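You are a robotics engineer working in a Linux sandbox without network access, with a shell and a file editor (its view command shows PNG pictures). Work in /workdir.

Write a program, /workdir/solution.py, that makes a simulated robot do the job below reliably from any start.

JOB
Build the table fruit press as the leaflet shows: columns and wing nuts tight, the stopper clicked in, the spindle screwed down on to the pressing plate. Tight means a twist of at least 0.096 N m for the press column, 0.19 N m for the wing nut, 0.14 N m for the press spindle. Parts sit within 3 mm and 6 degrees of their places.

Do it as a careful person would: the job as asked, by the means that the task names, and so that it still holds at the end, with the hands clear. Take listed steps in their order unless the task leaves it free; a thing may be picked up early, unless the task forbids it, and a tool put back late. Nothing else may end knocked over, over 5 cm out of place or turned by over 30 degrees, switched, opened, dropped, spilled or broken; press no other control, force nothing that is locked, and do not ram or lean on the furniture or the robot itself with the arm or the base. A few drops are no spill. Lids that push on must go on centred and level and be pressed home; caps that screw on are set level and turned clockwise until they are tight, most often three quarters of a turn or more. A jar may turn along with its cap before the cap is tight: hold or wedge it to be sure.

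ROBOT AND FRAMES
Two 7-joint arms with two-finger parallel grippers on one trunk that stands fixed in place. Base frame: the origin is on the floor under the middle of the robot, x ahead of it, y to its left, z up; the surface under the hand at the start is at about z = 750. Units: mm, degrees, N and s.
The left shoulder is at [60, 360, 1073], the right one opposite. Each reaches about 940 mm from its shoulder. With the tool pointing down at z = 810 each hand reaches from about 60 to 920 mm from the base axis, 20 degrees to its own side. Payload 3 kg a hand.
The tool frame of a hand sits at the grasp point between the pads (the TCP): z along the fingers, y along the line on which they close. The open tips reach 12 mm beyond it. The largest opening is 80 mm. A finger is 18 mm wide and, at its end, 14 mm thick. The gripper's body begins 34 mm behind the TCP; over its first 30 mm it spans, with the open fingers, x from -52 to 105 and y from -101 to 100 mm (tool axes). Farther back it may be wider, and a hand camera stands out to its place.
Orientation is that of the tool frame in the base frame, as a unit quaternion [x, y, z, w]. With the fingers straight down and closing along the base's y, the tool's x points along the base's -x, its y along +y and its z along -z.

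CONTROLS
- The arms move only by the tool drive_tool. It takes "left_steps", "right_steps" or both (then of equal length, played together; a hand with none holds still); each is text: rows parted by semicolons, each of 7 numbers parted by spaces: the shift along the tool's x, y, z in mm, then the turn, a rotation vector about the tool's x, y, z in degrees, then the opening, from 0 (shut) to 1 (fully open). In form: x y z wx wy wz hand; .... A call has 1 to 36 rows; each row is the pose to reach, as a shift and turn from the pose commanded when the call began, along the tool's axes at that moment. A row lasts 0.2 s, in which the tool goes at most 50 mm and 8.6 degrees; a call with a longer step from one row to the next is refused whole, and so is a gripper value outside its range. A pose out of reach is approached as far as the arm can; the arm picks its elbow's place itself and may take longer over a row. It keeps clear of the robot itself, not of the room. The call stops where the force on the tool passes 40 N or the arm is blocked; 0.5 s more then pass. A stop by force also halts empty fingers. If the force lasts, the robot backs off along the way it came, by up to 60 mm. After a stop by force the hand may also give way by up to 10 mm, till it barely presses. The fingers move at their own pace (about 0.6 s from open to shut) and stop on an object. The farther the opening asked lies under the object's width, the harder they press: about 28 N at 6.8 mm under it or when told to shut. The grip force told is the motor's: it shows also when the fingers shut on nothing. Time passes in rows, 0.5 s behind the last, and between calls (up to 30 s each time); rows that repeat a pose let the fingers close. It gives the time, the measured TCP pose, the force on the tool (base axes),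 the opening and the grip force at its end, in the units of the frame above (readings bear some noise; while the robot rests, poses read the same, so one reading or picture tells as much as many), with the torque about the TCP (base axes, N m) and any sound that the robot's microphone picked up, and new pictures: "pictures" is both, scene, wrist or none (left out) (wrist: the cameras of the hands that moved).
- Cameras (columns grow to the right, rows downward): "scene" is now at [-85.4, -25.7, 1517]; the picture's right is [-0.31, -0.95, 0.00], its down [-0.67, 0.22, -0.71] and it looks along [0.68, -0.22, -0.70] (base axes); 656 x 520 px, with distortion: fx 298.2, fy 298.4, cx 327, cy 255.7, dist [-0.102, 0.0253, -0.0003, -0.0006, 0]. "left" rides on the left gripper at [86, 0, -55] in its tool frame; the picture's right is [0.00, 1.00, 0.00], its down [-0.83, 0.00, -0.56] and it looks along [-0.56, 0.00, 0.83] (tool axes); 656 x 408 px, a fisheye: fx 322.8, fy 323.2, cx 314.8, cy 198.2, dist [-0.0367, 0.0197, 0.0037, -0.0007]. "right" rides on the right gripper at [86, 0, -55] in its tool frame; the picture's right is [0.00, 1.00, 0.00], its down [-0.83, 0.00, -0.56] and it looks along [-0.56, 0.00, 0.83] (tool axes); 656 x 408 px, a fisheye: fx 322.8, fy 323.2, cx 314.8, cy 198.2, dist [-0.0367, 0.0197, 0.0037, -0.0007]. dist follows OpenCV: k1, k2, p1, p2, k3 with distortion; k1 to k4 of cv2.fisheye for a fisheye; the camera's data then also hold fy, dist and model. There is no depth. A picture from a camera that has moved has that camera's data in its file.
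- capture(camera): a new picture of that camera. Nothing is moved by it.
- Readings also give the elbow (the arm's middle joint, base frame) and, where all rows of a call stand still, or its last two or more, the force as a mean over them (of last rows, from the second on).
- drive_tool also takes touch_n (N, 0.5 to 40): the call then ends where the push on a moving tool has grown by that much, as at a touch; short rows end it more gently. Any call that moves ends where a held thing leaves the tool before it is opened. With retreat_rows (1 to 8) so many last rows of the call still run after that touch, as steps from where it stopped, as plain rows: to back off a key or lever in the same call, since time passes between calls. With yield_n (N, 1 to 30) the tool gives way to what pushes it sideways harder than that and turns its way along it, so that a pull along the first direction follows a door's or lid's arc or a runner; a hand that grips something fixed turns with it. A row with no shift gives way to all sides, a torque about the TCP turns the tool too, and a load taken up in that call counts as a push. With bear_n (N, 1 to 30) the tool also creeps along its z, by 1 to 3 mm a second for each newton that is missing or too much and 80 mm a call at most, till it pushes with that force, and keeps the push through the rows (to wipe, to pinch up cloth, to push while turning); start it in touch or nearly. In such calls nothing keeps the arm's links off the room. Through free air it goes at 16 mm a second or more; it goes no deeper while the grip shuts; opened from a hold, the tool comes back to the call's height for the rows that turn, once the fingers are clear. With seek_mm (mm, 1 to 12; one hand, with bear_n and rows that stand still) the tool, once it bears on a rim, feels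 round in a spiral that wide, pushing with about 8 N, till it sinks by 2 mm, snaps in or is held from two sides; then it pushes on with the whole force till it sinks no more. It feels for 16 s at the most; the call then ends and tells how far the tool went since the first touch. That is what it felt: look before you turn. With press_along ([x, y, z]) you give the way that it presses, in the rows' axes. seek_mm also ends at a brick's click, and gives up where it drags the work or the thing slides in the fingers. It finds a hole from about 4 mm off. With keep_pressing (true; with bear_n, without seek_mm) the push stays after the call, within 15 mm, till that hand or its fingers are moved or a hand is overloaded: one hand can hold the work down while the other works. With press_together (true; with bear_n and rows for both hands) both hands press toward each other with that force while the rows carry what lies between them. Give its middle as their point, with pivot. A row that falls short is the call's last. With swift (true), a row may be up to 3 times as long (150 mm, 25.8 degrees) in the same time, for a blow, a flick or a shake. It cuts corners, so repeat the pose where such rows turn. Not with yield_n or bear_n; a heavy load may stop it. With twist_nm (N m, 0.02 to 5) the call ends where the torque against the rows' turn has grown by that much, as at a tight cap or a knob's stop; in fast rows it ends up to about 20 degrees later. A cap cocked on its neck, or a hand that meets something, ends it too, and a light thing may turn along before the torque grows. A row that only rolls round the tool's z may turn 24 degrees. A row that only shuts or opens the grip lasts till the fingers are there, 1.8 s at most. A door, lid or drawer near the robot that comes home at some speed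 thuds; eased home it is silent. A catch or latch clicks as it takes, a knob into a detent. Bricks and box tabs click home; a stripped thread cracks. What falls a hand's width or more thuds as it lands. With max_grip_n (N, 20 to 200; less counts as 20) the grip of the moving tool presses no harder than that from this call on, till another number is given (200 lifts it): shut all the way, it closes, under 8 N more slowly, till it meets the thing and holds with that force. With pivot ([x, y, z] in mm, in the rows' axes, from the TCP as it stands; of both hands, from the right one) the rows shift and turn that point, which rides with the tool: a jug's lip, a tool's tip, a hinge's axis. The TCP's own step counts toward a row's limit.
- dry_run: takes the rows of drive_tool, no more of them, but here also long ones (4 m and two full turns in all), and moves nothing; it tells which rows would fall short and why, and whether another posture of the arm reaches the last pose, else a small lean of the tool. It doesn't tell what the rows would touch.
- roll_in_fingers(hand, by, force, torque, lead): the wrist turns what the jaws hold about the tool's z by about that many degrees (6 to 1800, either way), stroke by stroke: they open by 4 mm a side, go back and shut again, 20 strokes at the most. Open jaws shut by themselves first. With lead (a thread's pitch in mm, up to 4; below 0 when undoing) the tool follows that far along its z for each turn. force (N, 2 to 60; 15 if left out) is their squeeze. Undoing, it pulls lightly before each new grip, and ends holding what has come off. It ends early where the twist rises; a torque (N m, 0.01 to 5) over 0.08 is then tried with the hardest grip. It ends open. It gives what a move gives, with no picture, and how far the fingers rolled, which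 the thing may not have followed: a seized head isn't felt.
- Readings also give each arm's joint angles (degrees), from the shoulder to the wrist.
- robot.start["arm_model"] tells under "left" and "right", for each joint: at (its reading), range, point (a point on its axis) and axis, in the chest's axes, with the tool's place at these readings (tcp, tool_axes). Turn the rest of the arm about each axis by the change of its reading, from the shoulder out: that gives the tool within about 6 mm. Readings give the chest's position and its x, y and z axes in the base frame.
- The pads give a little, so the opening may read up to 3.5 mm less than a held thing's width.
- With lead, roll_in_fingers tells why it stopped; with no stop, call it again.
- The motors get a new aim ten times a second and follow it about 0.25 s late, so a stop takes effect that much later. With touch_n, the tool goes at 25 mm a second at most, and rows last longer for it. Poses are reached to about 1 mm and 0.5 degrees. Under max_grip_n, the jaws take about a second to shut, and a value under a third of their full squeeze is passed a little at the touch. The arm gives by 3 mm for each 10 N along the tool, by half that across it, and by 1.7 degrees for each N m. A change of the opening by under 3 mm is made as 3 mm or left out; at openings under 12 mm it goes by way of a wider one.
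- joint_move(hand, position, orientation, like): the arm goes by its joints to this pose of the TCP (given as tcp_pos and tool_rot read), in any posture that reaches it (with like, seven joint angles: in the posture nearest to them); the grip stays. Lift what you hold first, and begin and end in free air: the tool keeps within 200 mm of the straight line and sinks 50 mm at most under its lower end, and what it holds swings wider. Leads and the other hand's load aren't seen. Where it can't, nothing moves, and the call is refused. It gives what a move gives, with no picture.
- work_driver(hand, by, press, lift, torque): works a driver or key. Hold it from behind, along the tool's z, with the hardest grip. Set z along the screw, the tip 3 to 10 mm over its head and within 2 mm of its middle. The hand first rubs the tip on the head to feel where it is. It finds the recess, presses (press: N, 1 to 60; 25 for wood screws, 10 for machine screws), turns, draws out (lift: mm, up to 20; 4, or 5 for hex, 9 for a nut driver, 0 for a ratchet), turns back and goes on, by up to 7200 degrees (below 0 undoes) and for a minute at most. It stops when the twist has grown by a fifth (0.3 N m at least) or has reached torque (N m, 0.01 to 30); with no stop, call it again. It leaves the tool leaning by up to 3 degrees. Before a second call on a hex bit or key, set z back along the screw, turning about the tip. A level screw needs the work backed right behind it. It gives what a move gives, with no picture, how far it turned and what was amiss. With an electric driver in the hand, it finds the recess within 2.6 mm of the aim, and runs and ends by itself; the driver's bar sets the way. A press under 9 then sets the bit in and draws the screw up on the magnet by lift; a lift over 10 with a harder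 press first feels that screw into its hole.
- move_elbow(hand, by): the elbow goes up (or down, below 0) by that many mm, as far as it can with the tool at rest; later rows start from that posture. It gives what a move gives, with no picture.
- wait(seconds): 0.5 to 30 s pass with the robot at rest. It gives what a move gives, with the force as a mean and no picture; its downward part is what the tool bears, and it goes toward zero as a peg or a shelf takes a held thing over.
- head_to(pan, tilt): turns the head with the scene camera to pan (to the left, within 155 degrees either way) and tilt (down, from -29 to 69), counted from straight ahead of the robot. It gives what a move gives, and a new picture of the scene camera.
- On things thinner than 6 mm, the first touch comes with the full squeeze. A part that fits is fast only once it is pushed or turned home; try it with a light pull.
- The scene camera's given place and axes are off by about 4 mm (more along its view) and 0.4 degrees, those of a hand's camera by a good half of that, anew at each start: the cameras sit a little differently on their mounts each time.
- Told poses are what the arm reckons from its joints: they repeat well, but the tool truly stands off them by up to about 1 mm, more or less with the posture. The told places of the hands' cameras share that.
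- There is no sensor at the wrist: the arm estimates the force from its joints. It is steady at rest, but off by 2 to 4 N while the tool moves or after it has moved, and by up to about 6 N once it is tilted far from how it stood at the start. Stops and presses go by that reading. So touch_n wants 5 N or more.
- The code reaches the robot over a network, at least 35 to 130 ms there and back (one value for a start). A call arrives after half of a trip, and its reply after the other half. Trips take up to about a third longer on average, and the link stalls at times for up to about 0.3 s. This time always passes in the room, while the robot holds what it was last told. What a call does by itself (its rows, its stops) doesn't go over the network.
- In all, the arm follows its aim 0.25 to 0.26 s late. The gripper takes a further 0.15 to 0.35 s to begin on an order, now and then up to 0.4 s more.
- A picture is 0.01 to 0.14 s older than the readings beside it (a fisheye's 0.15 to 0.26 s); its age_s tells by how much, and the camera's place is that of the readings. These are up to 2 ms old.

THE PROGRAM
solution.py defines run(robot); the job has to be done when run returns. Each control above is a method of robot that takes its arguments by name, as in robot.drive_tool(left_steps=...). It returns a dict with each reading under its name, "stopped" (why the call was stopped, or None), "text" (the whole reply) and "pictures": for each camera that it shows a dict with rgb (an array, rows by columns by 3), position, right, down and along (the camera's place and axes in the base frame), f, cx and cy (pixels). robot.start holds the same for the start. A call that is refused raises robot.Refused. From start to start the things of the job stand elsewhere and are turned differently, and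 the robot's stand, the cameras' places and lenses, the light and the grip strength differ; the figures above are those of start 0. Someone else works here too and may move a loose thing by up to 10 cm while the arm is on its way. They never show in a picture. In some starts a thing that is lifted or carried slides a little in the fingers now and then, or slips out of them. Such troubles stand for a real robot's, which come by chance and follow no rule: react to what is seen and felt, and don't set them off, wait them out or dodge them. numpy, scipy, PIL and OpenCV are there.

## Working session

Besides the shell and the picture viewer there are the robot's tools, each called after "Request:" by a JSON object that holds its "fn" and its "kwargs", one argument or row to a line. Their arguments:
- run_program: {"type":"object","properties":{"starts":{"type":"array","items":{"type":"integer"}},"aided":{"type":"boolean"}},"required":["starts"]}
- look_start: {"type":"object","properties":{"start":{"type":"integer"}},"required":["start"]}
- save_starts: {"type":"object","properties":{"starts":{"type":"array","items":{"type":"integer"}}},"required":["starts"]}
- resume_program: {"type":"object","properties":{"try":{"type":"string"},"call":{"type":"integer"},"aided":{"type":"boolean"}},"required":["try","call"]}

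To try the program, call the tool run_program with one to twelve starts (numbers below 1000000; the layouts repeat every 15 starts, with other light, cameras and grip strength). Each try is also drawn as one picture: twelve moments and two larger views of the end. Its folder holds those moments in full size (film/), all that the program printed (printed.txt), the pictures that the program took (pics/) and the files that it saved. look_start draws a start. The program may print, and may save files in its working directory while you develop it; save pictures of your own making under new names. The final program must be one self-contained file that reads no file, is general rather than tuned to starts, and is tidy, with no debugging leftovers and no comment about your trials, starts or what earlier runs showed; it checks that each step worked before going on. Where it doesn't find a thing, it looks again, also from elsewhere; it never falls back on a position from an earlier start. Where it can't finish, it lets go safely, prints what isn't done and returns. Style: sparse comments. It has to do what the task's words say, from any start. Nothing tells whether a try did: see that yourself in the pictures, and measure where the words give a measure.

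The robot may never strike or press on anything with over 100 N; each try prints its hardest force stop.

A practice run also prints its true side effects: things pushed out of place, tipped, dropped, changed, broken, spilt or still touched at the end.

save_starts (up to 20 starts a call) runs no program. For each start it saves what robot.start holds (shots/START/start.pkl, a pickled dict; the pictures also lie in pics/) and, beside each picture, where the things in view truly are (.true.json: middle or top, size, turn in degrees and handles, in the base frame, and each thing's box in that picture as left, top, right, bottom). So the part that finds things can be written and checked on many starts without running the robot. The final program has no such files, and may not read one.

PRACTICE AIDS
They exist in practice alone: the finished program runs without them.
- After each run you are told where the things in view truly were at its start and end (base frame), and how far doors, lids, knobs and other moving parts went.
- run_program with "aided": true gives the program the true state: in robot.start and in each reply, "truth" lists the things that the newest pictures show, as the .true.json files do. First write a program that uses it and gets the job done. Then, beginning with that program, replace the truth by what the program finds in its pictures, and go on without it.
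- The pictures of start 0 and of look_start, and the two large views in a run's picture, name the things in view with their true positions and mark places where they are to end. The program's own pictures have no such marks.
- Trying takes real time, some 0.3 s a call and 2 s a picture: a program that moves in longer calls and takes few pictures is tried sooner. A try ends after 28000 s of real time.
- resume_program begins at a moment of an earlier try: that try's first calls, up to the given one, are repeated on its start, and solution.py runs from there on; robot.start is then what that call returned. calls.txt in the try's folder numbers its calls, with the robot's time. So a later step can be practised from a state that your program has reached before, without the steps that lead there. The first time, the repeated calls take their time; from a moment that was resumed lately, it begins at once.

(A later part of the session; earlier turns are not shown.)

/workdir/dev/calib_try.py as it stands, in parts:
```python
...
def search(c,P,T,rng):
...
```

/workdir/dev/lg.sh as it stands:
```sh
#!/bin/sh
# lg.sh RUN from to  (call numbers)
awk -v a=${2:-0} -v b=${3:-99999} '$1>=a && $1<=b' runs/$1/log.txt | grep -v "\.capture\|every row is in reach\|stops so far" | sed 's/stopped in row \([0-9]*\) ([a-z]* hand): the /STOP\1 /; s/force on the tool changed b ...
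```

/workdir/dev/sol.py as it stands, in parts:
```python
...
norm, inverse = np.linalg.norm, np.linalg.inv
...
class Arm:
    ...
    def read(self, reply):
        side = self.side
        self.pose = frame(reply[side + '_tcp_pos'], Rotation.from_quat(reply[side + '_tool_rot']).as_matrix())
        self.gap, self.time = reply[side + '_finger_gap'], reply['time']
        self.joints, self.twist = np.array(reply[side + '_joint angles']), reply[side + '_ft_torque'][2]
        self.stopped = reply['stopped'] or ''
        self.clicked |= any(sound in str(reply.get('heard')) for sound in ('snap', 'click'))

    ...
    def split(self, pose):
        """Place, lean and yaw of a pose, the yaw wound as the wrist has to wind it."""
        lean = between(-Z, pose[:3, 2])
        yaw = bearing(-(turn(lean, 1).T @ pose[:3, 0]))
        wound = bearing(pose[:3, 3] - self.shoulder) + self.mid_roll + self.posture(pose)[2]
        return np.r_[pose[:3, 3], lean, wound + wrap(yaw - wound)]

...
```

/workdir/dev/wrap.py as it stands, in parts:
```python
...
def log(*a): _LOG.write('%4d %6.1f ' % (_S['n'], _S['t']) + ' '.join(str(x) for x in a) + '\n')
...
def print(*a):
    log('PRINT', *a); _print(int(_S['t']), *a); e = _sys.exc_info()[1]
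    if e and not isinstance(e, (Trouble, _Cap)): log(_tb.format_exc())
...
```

View /tmp/ev.png

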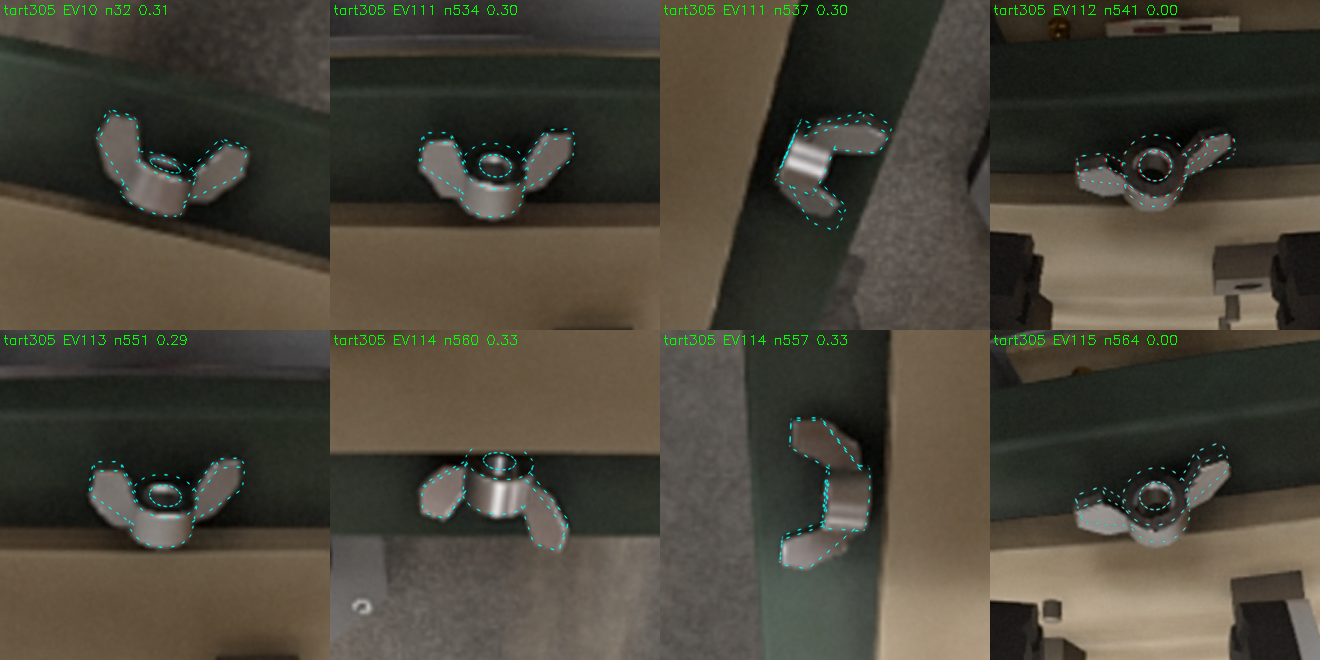

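```bash
cd /workdir; for r in 301 304 307 312; do f=runs/026_start$r/log.txt; n=$(grep "PRINT.*no longer" $f | awk '{print $1}'); echo == $r; W=130 sh dev/lg.sh 026_start$r $((n-4)) $((n+16)) | grep "EV\|still"; done; grep -h "40 N" runs/026_start302/log.txt | cut -c1-200; W=200 sh dev/lg.sh 026_start307 176 200 | grep -v "travel/go" | sed 's/ q \[[^]]*\]//' | head -30
```

```text
== 301
 516 713.7 EV108 close_in NUT 0.31 [742.5 -301.1 761.7] t2.0 y-4 
 520 736.5 EV109 fit:pick NUT 0.00 [742.1 -301.2 761.7] t2.0 y-3 d[-0.3 -0.1 0 ] r[0 0 0.5] 
 520 736.5 still False
 528 742.8 EV110 close_in NUT 0.36 [779.1 -244.6 761.4] t0.0 y-3 
 534 750.0 EV111 close_in NUT 0.42 [779.3 -244.9 761.4] t0.0 y-2 
== 304
 693 1012.1 EV129 fit:pick SPINDLE 0.00 [612 -513.9 763.5] t0.4 y180 d[-0.7 0 0 ] r[0.3 -0.4 0.3] 
 693 1012.1 still False
 701 1018.8 EV130 close_in SPINDLE 0.44 [614.3 -514.8 764.9] t1.0 y174 
 705 1023.1 EV131 fit:pick SPINDLE 0.00 [614.3 -515.2 764.9] t1.0 y175 d[-0.1 -0.4 0 ] r[0 0 0.7] 
 705 1023.1 still True
== 307
 719 1043.9 EV131 fit:pick SPINDLE 0.00 [612.5 -361.1 762.2] t0.2 y-135 d[-0.2 -0.1 0 ] r[0.1 -0.2 -0.7] 
 719 1043.9 still False
 727 1050.5 EV132 close_in SPINDLE 0.55 [613.9 -363.2 763.6] t0.7 y-116 
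 731 1053.8 EV133 fit:pick SPINDLE 0.00 [613.9 -363.2 763.6] t0.7 y-116 d[0 0 0] r[0 0 -0.1] 
 731 1053.8 still True
== 312
 387 518.8 EV87 close_in HOOP 0.52 [751.7 245.1 761.9] t0.5 y167 
 391 523.8 EV88 fit:pick HOOP 0.00 [751.6 244.7 761.9] t0.5 y167 d[-0.1 -0.3 0 ] r[0 0 0.2] 
 391 523.8 still False
 399 530.9 EV89 close_in HOOP 0.50 [702.7 198.1 761.4] t0.0 y165 
 405 538.2 EV90 close_in HOOP 0.51 [702.8 198.5 761.4] t0.0 y165 
 662  924.0   .r lower_round/feel n3 [ 557.3 -260.3  775.2] L3 Y8 g18.5 F [-1.  0. -0.] T-0.02 q [9, 26, 1, 136, -4, 13, 6] stopped in row 2 (right hand): the force on the tool passed its limit at 40 
 176 255.7 .r screw/back_off n4 [629.5 -164.7 928.5] L0 Y-70 g25.4 F [0 1 -1] T0.01 
 176 255.7 > confirm column
 177 255.7 EV28 inspect COLUMN 0.32 [629.7 -163.6 798 ] t0.9 y-70 d[-0.4 -0.3 2.2] r[0.9 0.2 -0.4] 
 183 261.1 EV29 inspect COLUMN 0.45 [629.6 -163.1 798.8] t0.2 y-70 d[-0.5 0.2 3 ] r[0.2 -0.1 -0.4] 
 183 261.1 < confirm False 
 183 261.1 PRINT column: it does not sit right
 184 262.3 .r free_hand/fingers n2 [639.5 -166 944.5] L0 Y165 g79.7 F [-1 1 0] T0.07 
 185 263.6 .r free_hand/back_off n4 [639.4 -166.1 979.9] L0 Y165 g79.7 F [-1 0 -2] T-0.04 
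 185 263.6 > advance column
 185 263.6 > confirm column
 186 263.6 EV30 inspect COLUMN 0.54 [630.3 -163.2 798.2] t0.8 y-70 d[0.7 -0.1 -0.6] r[-0.3 -0.7 0 ] 
 186 263.6 < confirm True 
 186 263.6 > screw_on column
 189 266.9 .r screw_on/feel n5 [630.2 -163.3 896.3] L0 Y155 g24.7 F [-1 2 0] T0.06 
 189 266.9 > screw column
 190 268.8 .r screw/stroke n13 [630.1 -165 896 ] L0 Y148 g15.1 F [-2 0 0] T0.16 STOP5 twist
 191 269.9 .r screw/stroke n3 [630.1 -165 896 ] L0 Y141 g15.1 F [-1 0 -0] T0.25 
 192 271.1 .r screw/fingers n2 [630.1 -165 896 ] L0 Y141 g25.2 F [0 0 -0] T0.03 
 193 273.0 .r screw/stroke n17 [630.1 -165 896 ] L0 Y135 g15.1 F [0 1 0] T-0.05 STOP5 twist
 194 274.1 .r screw/stroke n3 [630 -165 896] L0 Y128 g15.1 F [0 0 -0] T0.23 
 195 275.5 .r screw/fingers n2 [630 -165 896] L0 Y128 g25.2 F [0 0 0] T0.07 
 196 276.8 .r screw/back_off n4 [630.1 -164.7 931.3] L0 Y128 g25.2 F [0 1 -1] T0.02 
 196 276.8 > confirm column
 197 276.8 EV31 inspect COLUMN 0.28 [630 -163.5 798.1] t0.7 y-97 d[-0.1 -0.2 0 ] r[-0.4 -0.6 0.1] 
```

```bash
cd /workdir; wc -l /tmp/mc3.txt; awk '{print $3,$4}' /tmp/mc3.txt | sort | uniq -c | tr '\n' ';'; echo; grep stuck /tmp/mc3.txt | sed 's/  */ /g' | sort -k3,3 | tr '\n' ';'; n=$(grep "PRINT.*went back" runs/026_start307/log.txt | awk '{print $1}'); echo; W=260 sh dev/lg.sh 026_start307 $((n-4)) $((n+8))
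```

```text
260 /tmp/mc3.txt
     23 bar ok;      3 bar stuck;      9 column clear;     24 column ok;      9 column stuck;     19 hoop ok;      1 nut floor;     15 nut ok;      4 nut stuck;      1 nut stuck2-loose;     29 plate ok;     10 slat clear;      1 slat floor;     30 slat ok;     15 slat stuck;      5 slat stuck-loose;      1 spindle floor;     32 spindle ok;      2 spindle stuck;      6 stopper clear;     18 stopper ok;      3 stopper stuck;
109 10 bar stuck [100. 22. 79.] t67 4s;184 5 bar stuck [117. 49. 20.] t17 4s;255 1 bar stuck [ 93. -19. 19.] t54 7s;0 12 column stuck [ -20. -133. 21.] t78 10s;144 10 column stuck [-51. -86. 23.] t77 11s;153 11 column stuck [ 45. -141. 8.] t90 18s;163 7 column stuck [ 51. -168. 8.] t90 11s;209 11 column stuck [ 28. -135. 21.] t78 12s;248 1 column stuck [ 90. -142. 8.] t90 12s;27 10 column stuck [ 10. -146. 9.] t90 31s;65 13 column stuck [ 17. -145. 8.] t90 11s;89 11 column stuck [ -18. -145. 8.] t90 10s;186 13 nut stuck2-loose [ 154. -142. 8.] t90 47s;200 8 nut stuck [ -93. -431. -4.] t90 89s;206 11 nut stuck [-161. -141. -5.] t122 50s;252 7 nut stuck [-101. -217. 8.] t90 37s;56 14 nut stuck [ -41. -155. 8.] t90 41s;1 11 slat stuck [-20. 129. 25.] t70 21s;103 10 slat stuck [ 3. 357. 12.] t90 11s;105 3 slat stuck [-13. 158. 4.] t90 11s;12 8 slat stuck-loose [-35. 267. 22.] t90 12s;121 8 slat stuck [-44. 161. 12.] t90 17s;122 11 slat stuck [-40. 427. -8.] t90 15s;13 12 slat stuck-loose [-49. 161. 20.] t100 33s;135 13 slat stuck [ 11. 211. 4.] t90 16s;169 10 slat stuck-loose [-48. 173. 22.] t88 20s;18 3 slat stuck-loose [ 19. 274. 4.] t90 79s;180 1 slat stuck [-40. 136. 12.] t90 19s;185 3 slat stuck [-41. 150. 4.] t90 13s;187 1 slat stuck [-92. 91. 8.] t90 21s;199 13 slat stuck [-155. 326. -8.] t90 12s;22 5 slat stuck [ 15. 311.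 4.] t90 38s;223 5 slat stuck-loose [-16. 214. 29.] t90 13s;243 3 slat stuck [-117. 301. 4.] t90 13s;41 12 slat stuck [ -4. 282. 11.] t90 16s;51 8 slat stuck [-76. 150. 9.] t96 13s;53 2 slat stuck [-58. 260. 29.] t90 16s;194 13 spindle stuck [ 180. -162. 40.] t180 5s;253 13 spindle stuck [ 203. -107. 3.] t75 10s;128 11 stopper stuck [ -73. -425. -4.] t86 59s;156 12 stopper stuck [206. 1. -4.] t86 45s;25 0 stopper stuck [-78. -77. 8.] t86 206s;
 648 930.3 .r screw/wind_back n8 [629.2 46.5 925.1] L0 Y171 g44.9 F [0 1 -1] T-0.14 q [53, 37, -22, 89, 16, 56, -144] 
 649 936.2 .r screw/stroke n15 [630.7 45.5 924.4] L0 Y-3 g15.8 F [5 0 -1] T-0.07 q [73, 47, -50, 87, 39, 63, 16] 
 650 937.4 .r screw/stroke n3 [630.2 45.5 924.4] L0 Y-9 g15.8 F [4 -1 -1] T0.25 q [74, 48, -51, 87, 40, 63, 23] 
 651 939.2 .r screw/fingers n2 [630.3 45.5 924.4] L0 Y-10 g44.9 F [0 0 -1] T0.05 q [74, 48, -51, 87, 40, 63, 23] 
 652 941.3 .r screw/wind_back n8 [621.5 49.3 927.4] L1 Y171 g45.6 F [-21 0 5] T-0.58 q [52, 36, -20, 89, 14, 57, -143] 
 652 941.3 PRINT nut: the hand was stopped while it went back
 653 942.2 .r free_hand/fingers n2 [621.8 49.5 927.3] L1 Y170 g45.6 F [-21 -1 6] T-0.57 q [52, 36, -20, 89, 14, 57, -142] 
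 654 943.6 .r free_hand/back_off n4 [629.4 46.8 959.6] L0 Y171 g44.9 F [-1 0 -2] T-0.10 q [52, 34, -20, 87, 13, 60, -142] 
 654 943.6 > advance nut
 654 943.6 > confirm nut
 655 943.6 EV120 inspect NUT 0.38 [629.5 46.9 911.2] t0.2 y167 d[0.1 0.3 0.2] r[-0.1 0.1 -3.9] 
 655 943.6 < confirm True 
 655 943.6 > screw_on nut
 657 945.8 .r travel/go n7 [628.7 46.8 947.6] L0 Y167 g44.9 F [0 2 -0] T0.00 q [53, 35, -22, 88, 15, 58, -140] 
 658 947.3 .r screw_on/feel n5 [630 46.2 925 ] L0 Y167 g44.9 F [0 0 0] T0.08 q [52, 37, -21, 89, 16, 56, -140] 
 658 947.3 > screw nut
 659 950.3 .r screw/stroke n15 [630.1 46.7 925.1] L0 Y121 g15.4 F [-1 2 -0] T0.08 q [58, 38, -28, 89, 21, 57, -97] STOP7 twist
 660 951.5 .r screw/stroke n3 [630.3 46.2 925.1] L0 Y115 g16.1 F [0 0 -0] T0.59 q [59, 39, -29, 89, 22, 57, -91] 
```

```bash
cd /workdir; python3 - <<'EOF'
import glob,re,numpy as np
for f in sorted(glob.glob('runs/0[12][4-9]_*/log.txt')):
    L=open(f).read().split('\n')
    for i,l in enumerate(L):
        if 'PRINT' in l and 'left the fingers' in l:
            kind=l.split('PRINT ')[1].split(':')[0]
            vec=lambda s:np.array(re.search(r'\[([^\]]*)\]',s).group(1).split(),float)
            prev=[x for x in L[:i] if re.search(r' \.[rl] ',x)]
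            at=vec(prev[-1]); g=[x for x in prev if 'pick/' in x][-1]; g=vec(g)
            ev=[x for x in L[i:i+90] if re.search(r'EV\d+ (close_in|find) '+kind.upper(),x) and '[' in x]
            sc=lambda x:float(x.split(kind.upper())[1].split()[0])
            e=next((x for x in ev if sc(x)>.24),None)
            print(f[5:-8],kind,'grip',g.round(),'rise %.0f'%(at[2]-g[2]),'way %.0f'%np.linalg.norm((at-g)[:2]), '-> %s d%.0f %s'%(vec(e).round(),np.linalg.norm((vec(e)-at)[:2]),e.split(']')[1].split()[0]) if e else '-> ?')
EOF
```

```text
014_start25 bar grip [782. -59. 786.] rise 129 way 0 -> [785. -60. 773.] d4 t4.5
014_start26 spindle grip [ 817. -421.  774.] rise 118 way 1 -> [ 754. -560.  755.] d152 t86.2
014_start26 spindle grip [ 752. -606.  765.] rise 126 way 1 -> [ 776. -541.  757.] d69 t87.6
015_start37 column grip [ 616. -248.  859.] rise 120 way 16 -> [ 614. -250.  761.] d18 t0.2
015_start37 hoop grip [688. 169. 777.] rise 180 way 20 -> [738. 215. 761.] d83 t0.0
015_start37 plate grip [ 723. -429.  848.] rise 179 way 46 -> [ 730. -378.  805.] d19 t108.0
015_start42 plate grip [ 795. -281.  848.] rise 181 way 43 -> [ 828. -262.  797.] d60 t91.9
015_start42 plate grip [ 754. -454.  783.] rise 25 way 1 -> [ 748. -368.  804.] d86 t107.0
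016_start56 stopper grip [ 584. -547.  764.] rise 132 way 14 -> [ 566. -566.  757.] d13 t86.5
016_start58 slat grip [602. 269. 849.] rise 24 way 1 -> [601. 270. 766.] d1 t0.4
016_start58 nut grip [ 514. -279.  765.] rise 47 way 10 -> [ 528. -281.  762.] d10 t124.0
016_start58 spindle grip [ 846. -170.  777.] rise 24 way 0 -> [ 877. -131.  767.] d50 t86.0
018_start180 hoop grip [710. 172. 779.] rise 24 way 1 -> [763. 125. 762.] d71 t0.3
019_start195 stopper grip [ 522. -372.  776.] rise 122 way 257 -> [ 514. -542.  769.] d86 t86.0
019_start209 column grip [ 590. -428.  858.] rise 115 way 0 -> [ 590. -430.  764.] d2 t18.8
019_start215 slat grip [652. 167. 847.] rise 126 way 89 -> [655. 162. 784.] d84 t90.0
019_start215 spindle grip [ 894. -355.  780.] rise 143 way 339 -> [ 709. -616.  756.] d33 t86.7
026_start302 column grip [ 682. -299.  860.] rise 183 way 5 -> [ 687. -308.  770.] d15 t90.0
026_start302 column grip [ 543. -450.  859.] rise 119 way 200 -> [ 568. -319.  762.] d67 t0.0
026_start303 stopper grip [ 528. -553.  777.] rise 144 way 158 -> ?
026_start305 nut grip [ 567. -378.  768.] rise 24 way 0 -> [ 585. -377.  757.] d17 t82.5
026_start305 nut grip [ 572. -380.  772.] rise 24 way 0 -> ?
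026_start307 nut grip [ 468. -404.  764.] rise 9 way 152 -> ?
026_start309 spindle grip [ 755. -516.  777.] rise 135 way 1 -> [ 781. -453.  767.] d68 t85.7
026_start313 slat grip [601. 179. 846.] rise 181 way 0 -> [577. 200. 766.] d32 t90.1
```

```bash
cd /workdir; ls; wc -l src/*.py; ls dev; ls /tmp/*.py /tmp/*.pkl 2>/dev/null
```

```text
build.sh
dev
m_left.png
m_right.png
m_scene.png
mk.sh
pics
runs
shots
solution.py
src
src_ctx6
src_ctx7a
src_ctx8a
src_ctx9a
src_run015
src_run016
src_run018
src_run019
src_run026
start0
v.png
v2.png
v3.png
   295 src/10_motion.py
   144 src/20_shapes.py
   339 src/30_vision.py
   269 src/35_world.py
   287 src/40_plan.py
   646 src/50_job.py
  1980 total
cal.pkl
calib_try.py
camlib.py
dimfit.py
dl.py
e1.py
e2.py
ed.py
ev.py
expB.py
expC_body.py
expD_body.py
expT.py
kin.py
lay.py
lg.sh
lib0.py
mkres.py
mkworld.py
mock.py
scrA.py
sol.py
src_ctx4
strip.py
surv.py
t1.py
t10.py
t11.py
t12.py
t13.py
t14.py
t15.py
t16.py
t17.py
t18.py
t19.py
t2.py
t20.py
t21.py
t22.py
t23.py
t24.py
t25.py
t26.py
t27.py
t28.py
t29.py
t3.py
t30.py
t31.py
t32.py
t33.py
t34.py
t35.py
t36.py
t37.py
t38.py
t39.py
t4.py
t40.py
t41.py
t42.py
t43.py
t44.py
t45.py
t46.py
t47.py
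t48.py
t49.py
t5.py
t6.py
t7.py
t8.py
t9.py
tw.py
verb.py
world0.pkl
world1.pkl
world10.pkl
world11.pkl
world12.pkl
world13.pkl
world14.pkl
world2.pkl
world3.pkl
world4.pkl
world5.pkl
world6.pkl
world7.pkl
world8.pkl
world9.pkl
wrap.py
/tmp/a.py
/tmp/e.py
/tmp/e1.py
/tmp/e2.py
/tmp/e3.py
/tmp/e4.py
/tmp/e5.py
/tmp/e6.py
/tmp/ed.py
/tmp/events.pkl
/tmp/exp.py
/tmp/go_a.pkl
/tmp/go_b.pkl
/tmp/mc1.pkl
/tmp/mc2.pkl
/tmp/mc3.pkl
/tmp/sol9a.py
/tmp/sol_mc.py
/tmp/state.py
/tmp/t.py
```

```bash
cd /workdir; cat src/10_motion.py
```

```text
"""Builds the table fruit press in the order of its leaflet."""
import collections
import functools
import itertools

import cv2
import numpy as np
from scipy.ndimage import gaussian_filter1d
from scipy.spatial.transform import Rotation

X, Y, Z = np.eye(3)
DOWN = np.diag([-1.0, 1.0, -1.0])
norm, inverse = np.linalg.norm, np.linalg.inv


class Trouble(Exception):
    """A step went wrong and may be tried again after a new look."""


class Dropped(Trouble):
    """The part left the fingers."""


# ---------------------------------------------------------------- geometry

def turn(axis, degrees):
    return Rotation.from_rotvec(np.multiply(axis, degrees), degrees=True).as_matrix()


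def rotvec(matrix):
    return Rotation.from_matrix(matrix).as_rotvec(degrees=True)


def dot(a, b):
    return (a * b).sum(-1)


def unit(vectors):
    return vectors / np.maximum(norm(vectors, axis=-1, keepdims=True), 1e-9)


def best_of(scored):
    return max(scored, key=lambda one: one[0])


def frame(at=(0, 0, 0), rot=np.eye(3)):
    pose = np.eye(4)
    pose[:3, :3], pose[:3, 3] = rot, at
    return pose


def carry(pose, points):
    """Points given in a pose's frame, or in that of each of many poses."""
    if pose.ndim > 2:
        return points @ pose[:, :3, :3].transpose(0, 2, 1) + pose[:, None, :3, 3]
    return np.asarray(points, float) @ pose[:3, :3].T + pose[:3, 3]


def nudge(change):
    return frame(change[:3], turn(change[3:], 1))


def spun(pose, axis, degrees, about=(0, 0, 0)):
    """A pose turned about a line that is given in its own frame."""
    return pose @ frame(about, turn(axis, degrees)) @ frame(np.negative(about))


def moved(pose, shift):
    return frame(pose[:3, 3] + shift, pose[:3, :3])


def at_height(pose, z):
    return moved(pose, (z - pose[2, 3]) * Z)


def heading(degrees):
    return turn(Z, degrees)[:, 0]


def bearing(vector):
    return np.degrees(np.arctan2(vector[1], vector[0]))


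def wrap(degrees, period=360):
    return (degrees + period / 2) % period - period / 2


def between(a, b):
    """The shortest rotation from direction a to direction b, as a rotation vector."""
    axis = np.cross(a, b)
    return axis * np.degrees(np.arctan2(norm(axis), np.dot(a, b))) / max(norm(axis), 1e-12)


def tilt(pose):
    return norm(between(pose[:3, 2], Z))


def downward(pose):
    return -pose[2, :3]


def upright(at, yaw):
    return frame(at, turn(Z, yaw) @ DOWN)


# ---------------------------------------------------------------- arms

READY = np.array([0.0, 20, 0, 90, 0, 70, 0])
GIRTH = np.array([30, 30, 46, 52, 57, 36, 36, 57, 57])


def links(tool, wrist, forearm, left):
    """The middles of balls, with the radii GIRTH, that stand for the arm from the flange to the forearm."""
    y, z, at = np.moveaxis(tool[..., :3, 1:], -1, 0)
    return np.stack([at - 130 * z + 60 * y, at - 130 * z - 60 * y, at - 207 * z, wrist, wrist + 82 * left,
                     *[wrist - back * forearm + aside * left for back, aside in ((85, 80), (155, 80), (215, 0), (300, 0))]], -2)


class Arm:
    """One arm. Rows count from the commanded pose, so that pose is tracked as `aim`.

    `load` is the part in the fingers, `hold` its pose in the tool's frame, `lens` the camera's mounting error.
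    `shunned` are tool poses that went wrong, each with what it costs to go near it again.
    """

    def __init__(self, robot, side):
        self.robot, self.side = robot, side
        self.model = {key: np.array(value) for key, value in robot.start['arm_model'][side].items()}
        self.chest = frame(robot.start['chest position'], np.transpose(robot.start['chest axes']))
        self.shoulder, self.mirror = carry(self.chest, self.model['point'][0]), np.sign(self.model['axis'][0, 2])
        self.mid_roll = -self.mirror * self.model['range'][6].mean()
        self.home = upright((380, np.copysign(540, self.shoulder[1]), 1100), 0)
        self.load = self.hold = self.first_hold = self.grasp = None
        self.lens, self.clicked, self.shunned = np.eye(4), False, []
        self.read(robot.start)
        self.aim, self.opening = self.pose, self.gap

    def read(self, reply):
        side = self.side
        self.pose = frame(reply[side + '_tcp_pos'], Rotation.from_quat(reply[side + '_tool_rot']).as_matrix())
        self.gap, self.time = reply[side + '_finger_gap'], reply['time']
        self.joints, self.twist = np.array(reply[side + '_joint angles']), reply[side + '_ft_torque'][2]
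        self.stopped = reply['stopped'] or ''
        self.clicked |= any(sound in str(reply.get('heard')) for sound in ('snap', 'click'))

    def shun(self, pose, price=4):
        self.shunned.append((pose, price))

    def view(self):
        return View(self.robot.capture(camera=self.side)['pictures'][self.side], self.lens, self.gap)

    def chain(self, joints):
        """The tool's pose at these joint angles, and for each joint a point on its axis and that axis."""
        pose, points, axes = self.chest, [], []
        for change, point, axis in zip(joints - self.model['at'], self.model['point'], self.model['axis']):
            points.append(carry(pose, point))
            axes.append(pose[:3, :3] @ axis)
            pose = spun(pose, axis, change, point)
        return pose @ frame(self.model['tcp'], self.model['tool_axes'].T), np.array(points), np.array(axes)

    def follow(self, joints, poses):
        """How the arm takes a way, with the least motion of its joints: their angles and the links at each pose."""
        tool, points, axes = self.chain(joints)
        for pose in poses:
            slopes = np.c_[np.radians(np.cross(axes, tool[:3, 3] - points)), axes]
            lack = np.r_[(pose - tool)[:3, 3], rotvec(pose[:3, :3] @ tool[:3, :3].T)]
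            joints = joints + slopes @ np.linalg.solve(slopes.T @ slopes + 0.005 * np.eye(6), lack)
            tool, points, axes = self.chain(joints)
            yield joints, links(tool, points[4], self.mirror * axes[4], axes[5])

    def posture(self, poses):
        """With the elbow up: the wrist's distance, its outward bend, its roll from the middle, and the links."""
        x, y, z, at = np.moveaxis(poses[..., :3, :], -1, 0)
        hub = at - 207 * z - self.shoulder
        wrist = hub - 88 * unit(hub - dot(hub, z)[..., None] * z)
        far, out = norm(wrist, axis=-1), unit(wrist * [1, 1, 0])

        def sloping(angle):
            return out * np.cos(angle)[..., None] + Z * np.sin(angle)[..., None]

        slope = np.arctan2(wrist[..., 2], dot(wrist, out))
        slope -= np.arccos(np.clip((far ** 2 + 393 ** 2 - 327 ** 2) / (786 * far), -1, 1))
        bend = np.degrees(np.arcsin(np.clip(dot(z, sloping(slope + np.radians(78))), -1, 1)))
        forearm = sloping(np.maximum(slope - np.radians(12), np.arctan2(z[..., 2], dot(z, out)) + np.radians(15)))
        roll = wrap(np.degrees(np.arctan2(-dot(forearm, y), -dot(forearm, x))) - self.mid_roll)
        left = unit(np.cross(forearm, z))
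        wrist = self.shoulder + hub - 88 * np.cross(z, left)
        return far, bend, roll, links(poses, wrist, sloping(slope - np.radians(12)), left)

    def in_reach(self, pose):
        return moved(pose, 1.1 * max(0, self.posture(pose)[0] - 713) * unit((self.shoulder - pose[:3, 3]) * [1, 1, 0]))

    def split(self, pose):
        """Place, lean and yaw of a pose, the yaw wound as the wrist has to wind it."""
        lean = between(-Z, pose[:3, 2])
        yaw = bearing(-(turn(lean, 1).T @ pose[:3, 0]))
        wound = bearing(pose[:3, 3] - self.shoulder) + self.mid_roll + self.posture(pose)[2]
        return np.r_[pose[:3, 3], lean, wound + wrap(yaw - wound)]

    def steps(self, start, goals, step, degrees):
        poses, old = [], self.split(start)
        for goal in goals:
            new = self.split(goal)
            change = new - old
            count = max(1, int(np.ceil(max(norm(change[:3]) / step, norm(change[3:]) / degrees) - 1e-6)))
            states = [old + change * k / count for k in range(1, count + 1)]
            poses += [frame(state[:3], turn(state[3:6], 1) @ turn(Z, state[6]) @ DOWN) for state in states]
            old = new
        return poses

    def rows(self, poses, openings):
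        lines, spin = [], np.zeros(3)
        for pose, opening in zip(poses, openings):
            step = inverse(self.aim) @ pose
            short = rotvec(step[:3, :3])
            spin = min(short, short * (1 - 360 / max(norm(short), 1e-9)), key=lambda v: norm(v - spin))
            lines.append(' '.join('%.3f' % v for v in (*step[:3, 3], *spin, np.clip(opening / 80, 0, 1))))
        return {self.side + '_steps': ';'.join(lines)}

    def can_pass(self, goals):
        poses = self.steps(self.aim, goals, 150, 25)
        poses = poses if len(poses) <= 36 else self.steps(self.aim, goals, 300, 50)
        try:
            return 'fall short' not in self.robot.dry_run(**self.rows(poses, [self.opening] * len(poses)))['text']
        except self.robot.Refused:
            return True

    def check_load(self):
        if self.load and self.opening == 0 and ('left the tool' in self.stopped or self.gap < 0.4 * self.grasp.width):
            raise Dropped('it left the fingers')

    def drive(self, poses, openings, slack=4, **options):
        """Plays rows; tells whether the last one was reached."""
        if len(poses) > 36:
            return all(self.drive(poses[rows], openings[rows], slack, **options) for rows in (np.s_[:30], np.s_[30:]))
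        self.read(self.robot.drive_tool(**self.rows(poses, openings), **options))
        self.opening = openings[-1]
        miss = inverse(poses[-1]) @ self.pose
        reached = not self.stopped and max(norm(miss[:3, 3]), norm(rotvec(miss[:3, :3]))) < slack
        if 'on the row' in self.stopped and 'touch_n' in options:
            start, way = self.aim[:3, 3], unit(poses[-1][:3, 3] - self.aim[:3, 3])
            self.aim = moved(self.aim, way * dot(self.pose[:3, 3] - start, way))
        else:
            self.aim = poses[-1] if reached else self.pose
        self.check_load()
        return reached

    def move(self, goal, step=20, rest=0, **options):
        poses = self.steps(self.aim, [goal], step, 7) + [goal] * rest
        return self.drive(poses, [self.opening] * len(poses), **options)

    def shift(self, by, **options):
        return self.move(moved(self.aim, by), **options)

    def feel(self, by, newtons=6, step=4.5):
        """A guarded straight move; tells whether it touched."""
        return not self.shift(by, step=step, touch_n=newtons)

    def align(self, goal, point=(0, 0, 0)):
        """Goes to a pose, and on by what a point that rides with the tool then lacks."""
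        self.move(goal, step=15)
        miss = carry(goal, point) - carry(self.pose, point)
        if norm(miss[:2]) > 0.8:
            self.shift(miss * [1, 1, 0])

    def fingers(self, opening):
        self.drive([self.aim] * 2, [opening] * 2, np.inf)

    def shut(self, gently_to):
        """Shuts the fingers; down to an opening in short steps, so that a light part is not flicked round."""
        openings = [*np.arange(self.opening - 3.2, max(gently_to, 12), -3.2).repeat(3), 0, 0]
        self.drive([self.aim] * len(openings), openings, np.inf)

    def bear(self, newtons, **options):
        along = [float(v) for v in self.aim[:3, :3].T @ -Z]
        still = self.rows([self.aim] * 4, [self.opening] * 4)
        self.read(self.robot.drive_tool(**still, bear_n=newtons, press_along=along, **options))
        self.aim = self.pose if self.stopped else at_height(self.aim, self.pose[2, 3] - 0.3 * newtons)
        self.check_load()

    def rolled(self, start, degrees, sink, rate):
        """Rows that turn about the tool's own axis, clockwise from above when it points down."""
        count = int(np.ceil(abs(degrees) / rate))
        return [start @ frame(Z * sink * k / count, turn(Z, degrees * k / count)) for k in range(1, count + 1)]

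    def elbow_is_up(self):
        return abs(self.chain(self.joints)[2][3, 2]) < 0.5 + norm(self.pose[:2, 2])

    def unwind(self):
        """Goes by the joints into a plain posture high over the table: the way out of a wound-up arm."""
        self.move(self.in_reach(at_height(self.aim, max(self.aim[2, 3], 1080))), step=40)
        self.read(self.robot.joint_move(hand=self.side, position=self.chain(READY)[0][:3, 3].tolist(),
                                        orientation=[0, 1, 0, 0], like=READY.tolist()))
        self.aim = self.pose
        self.check_load()
```

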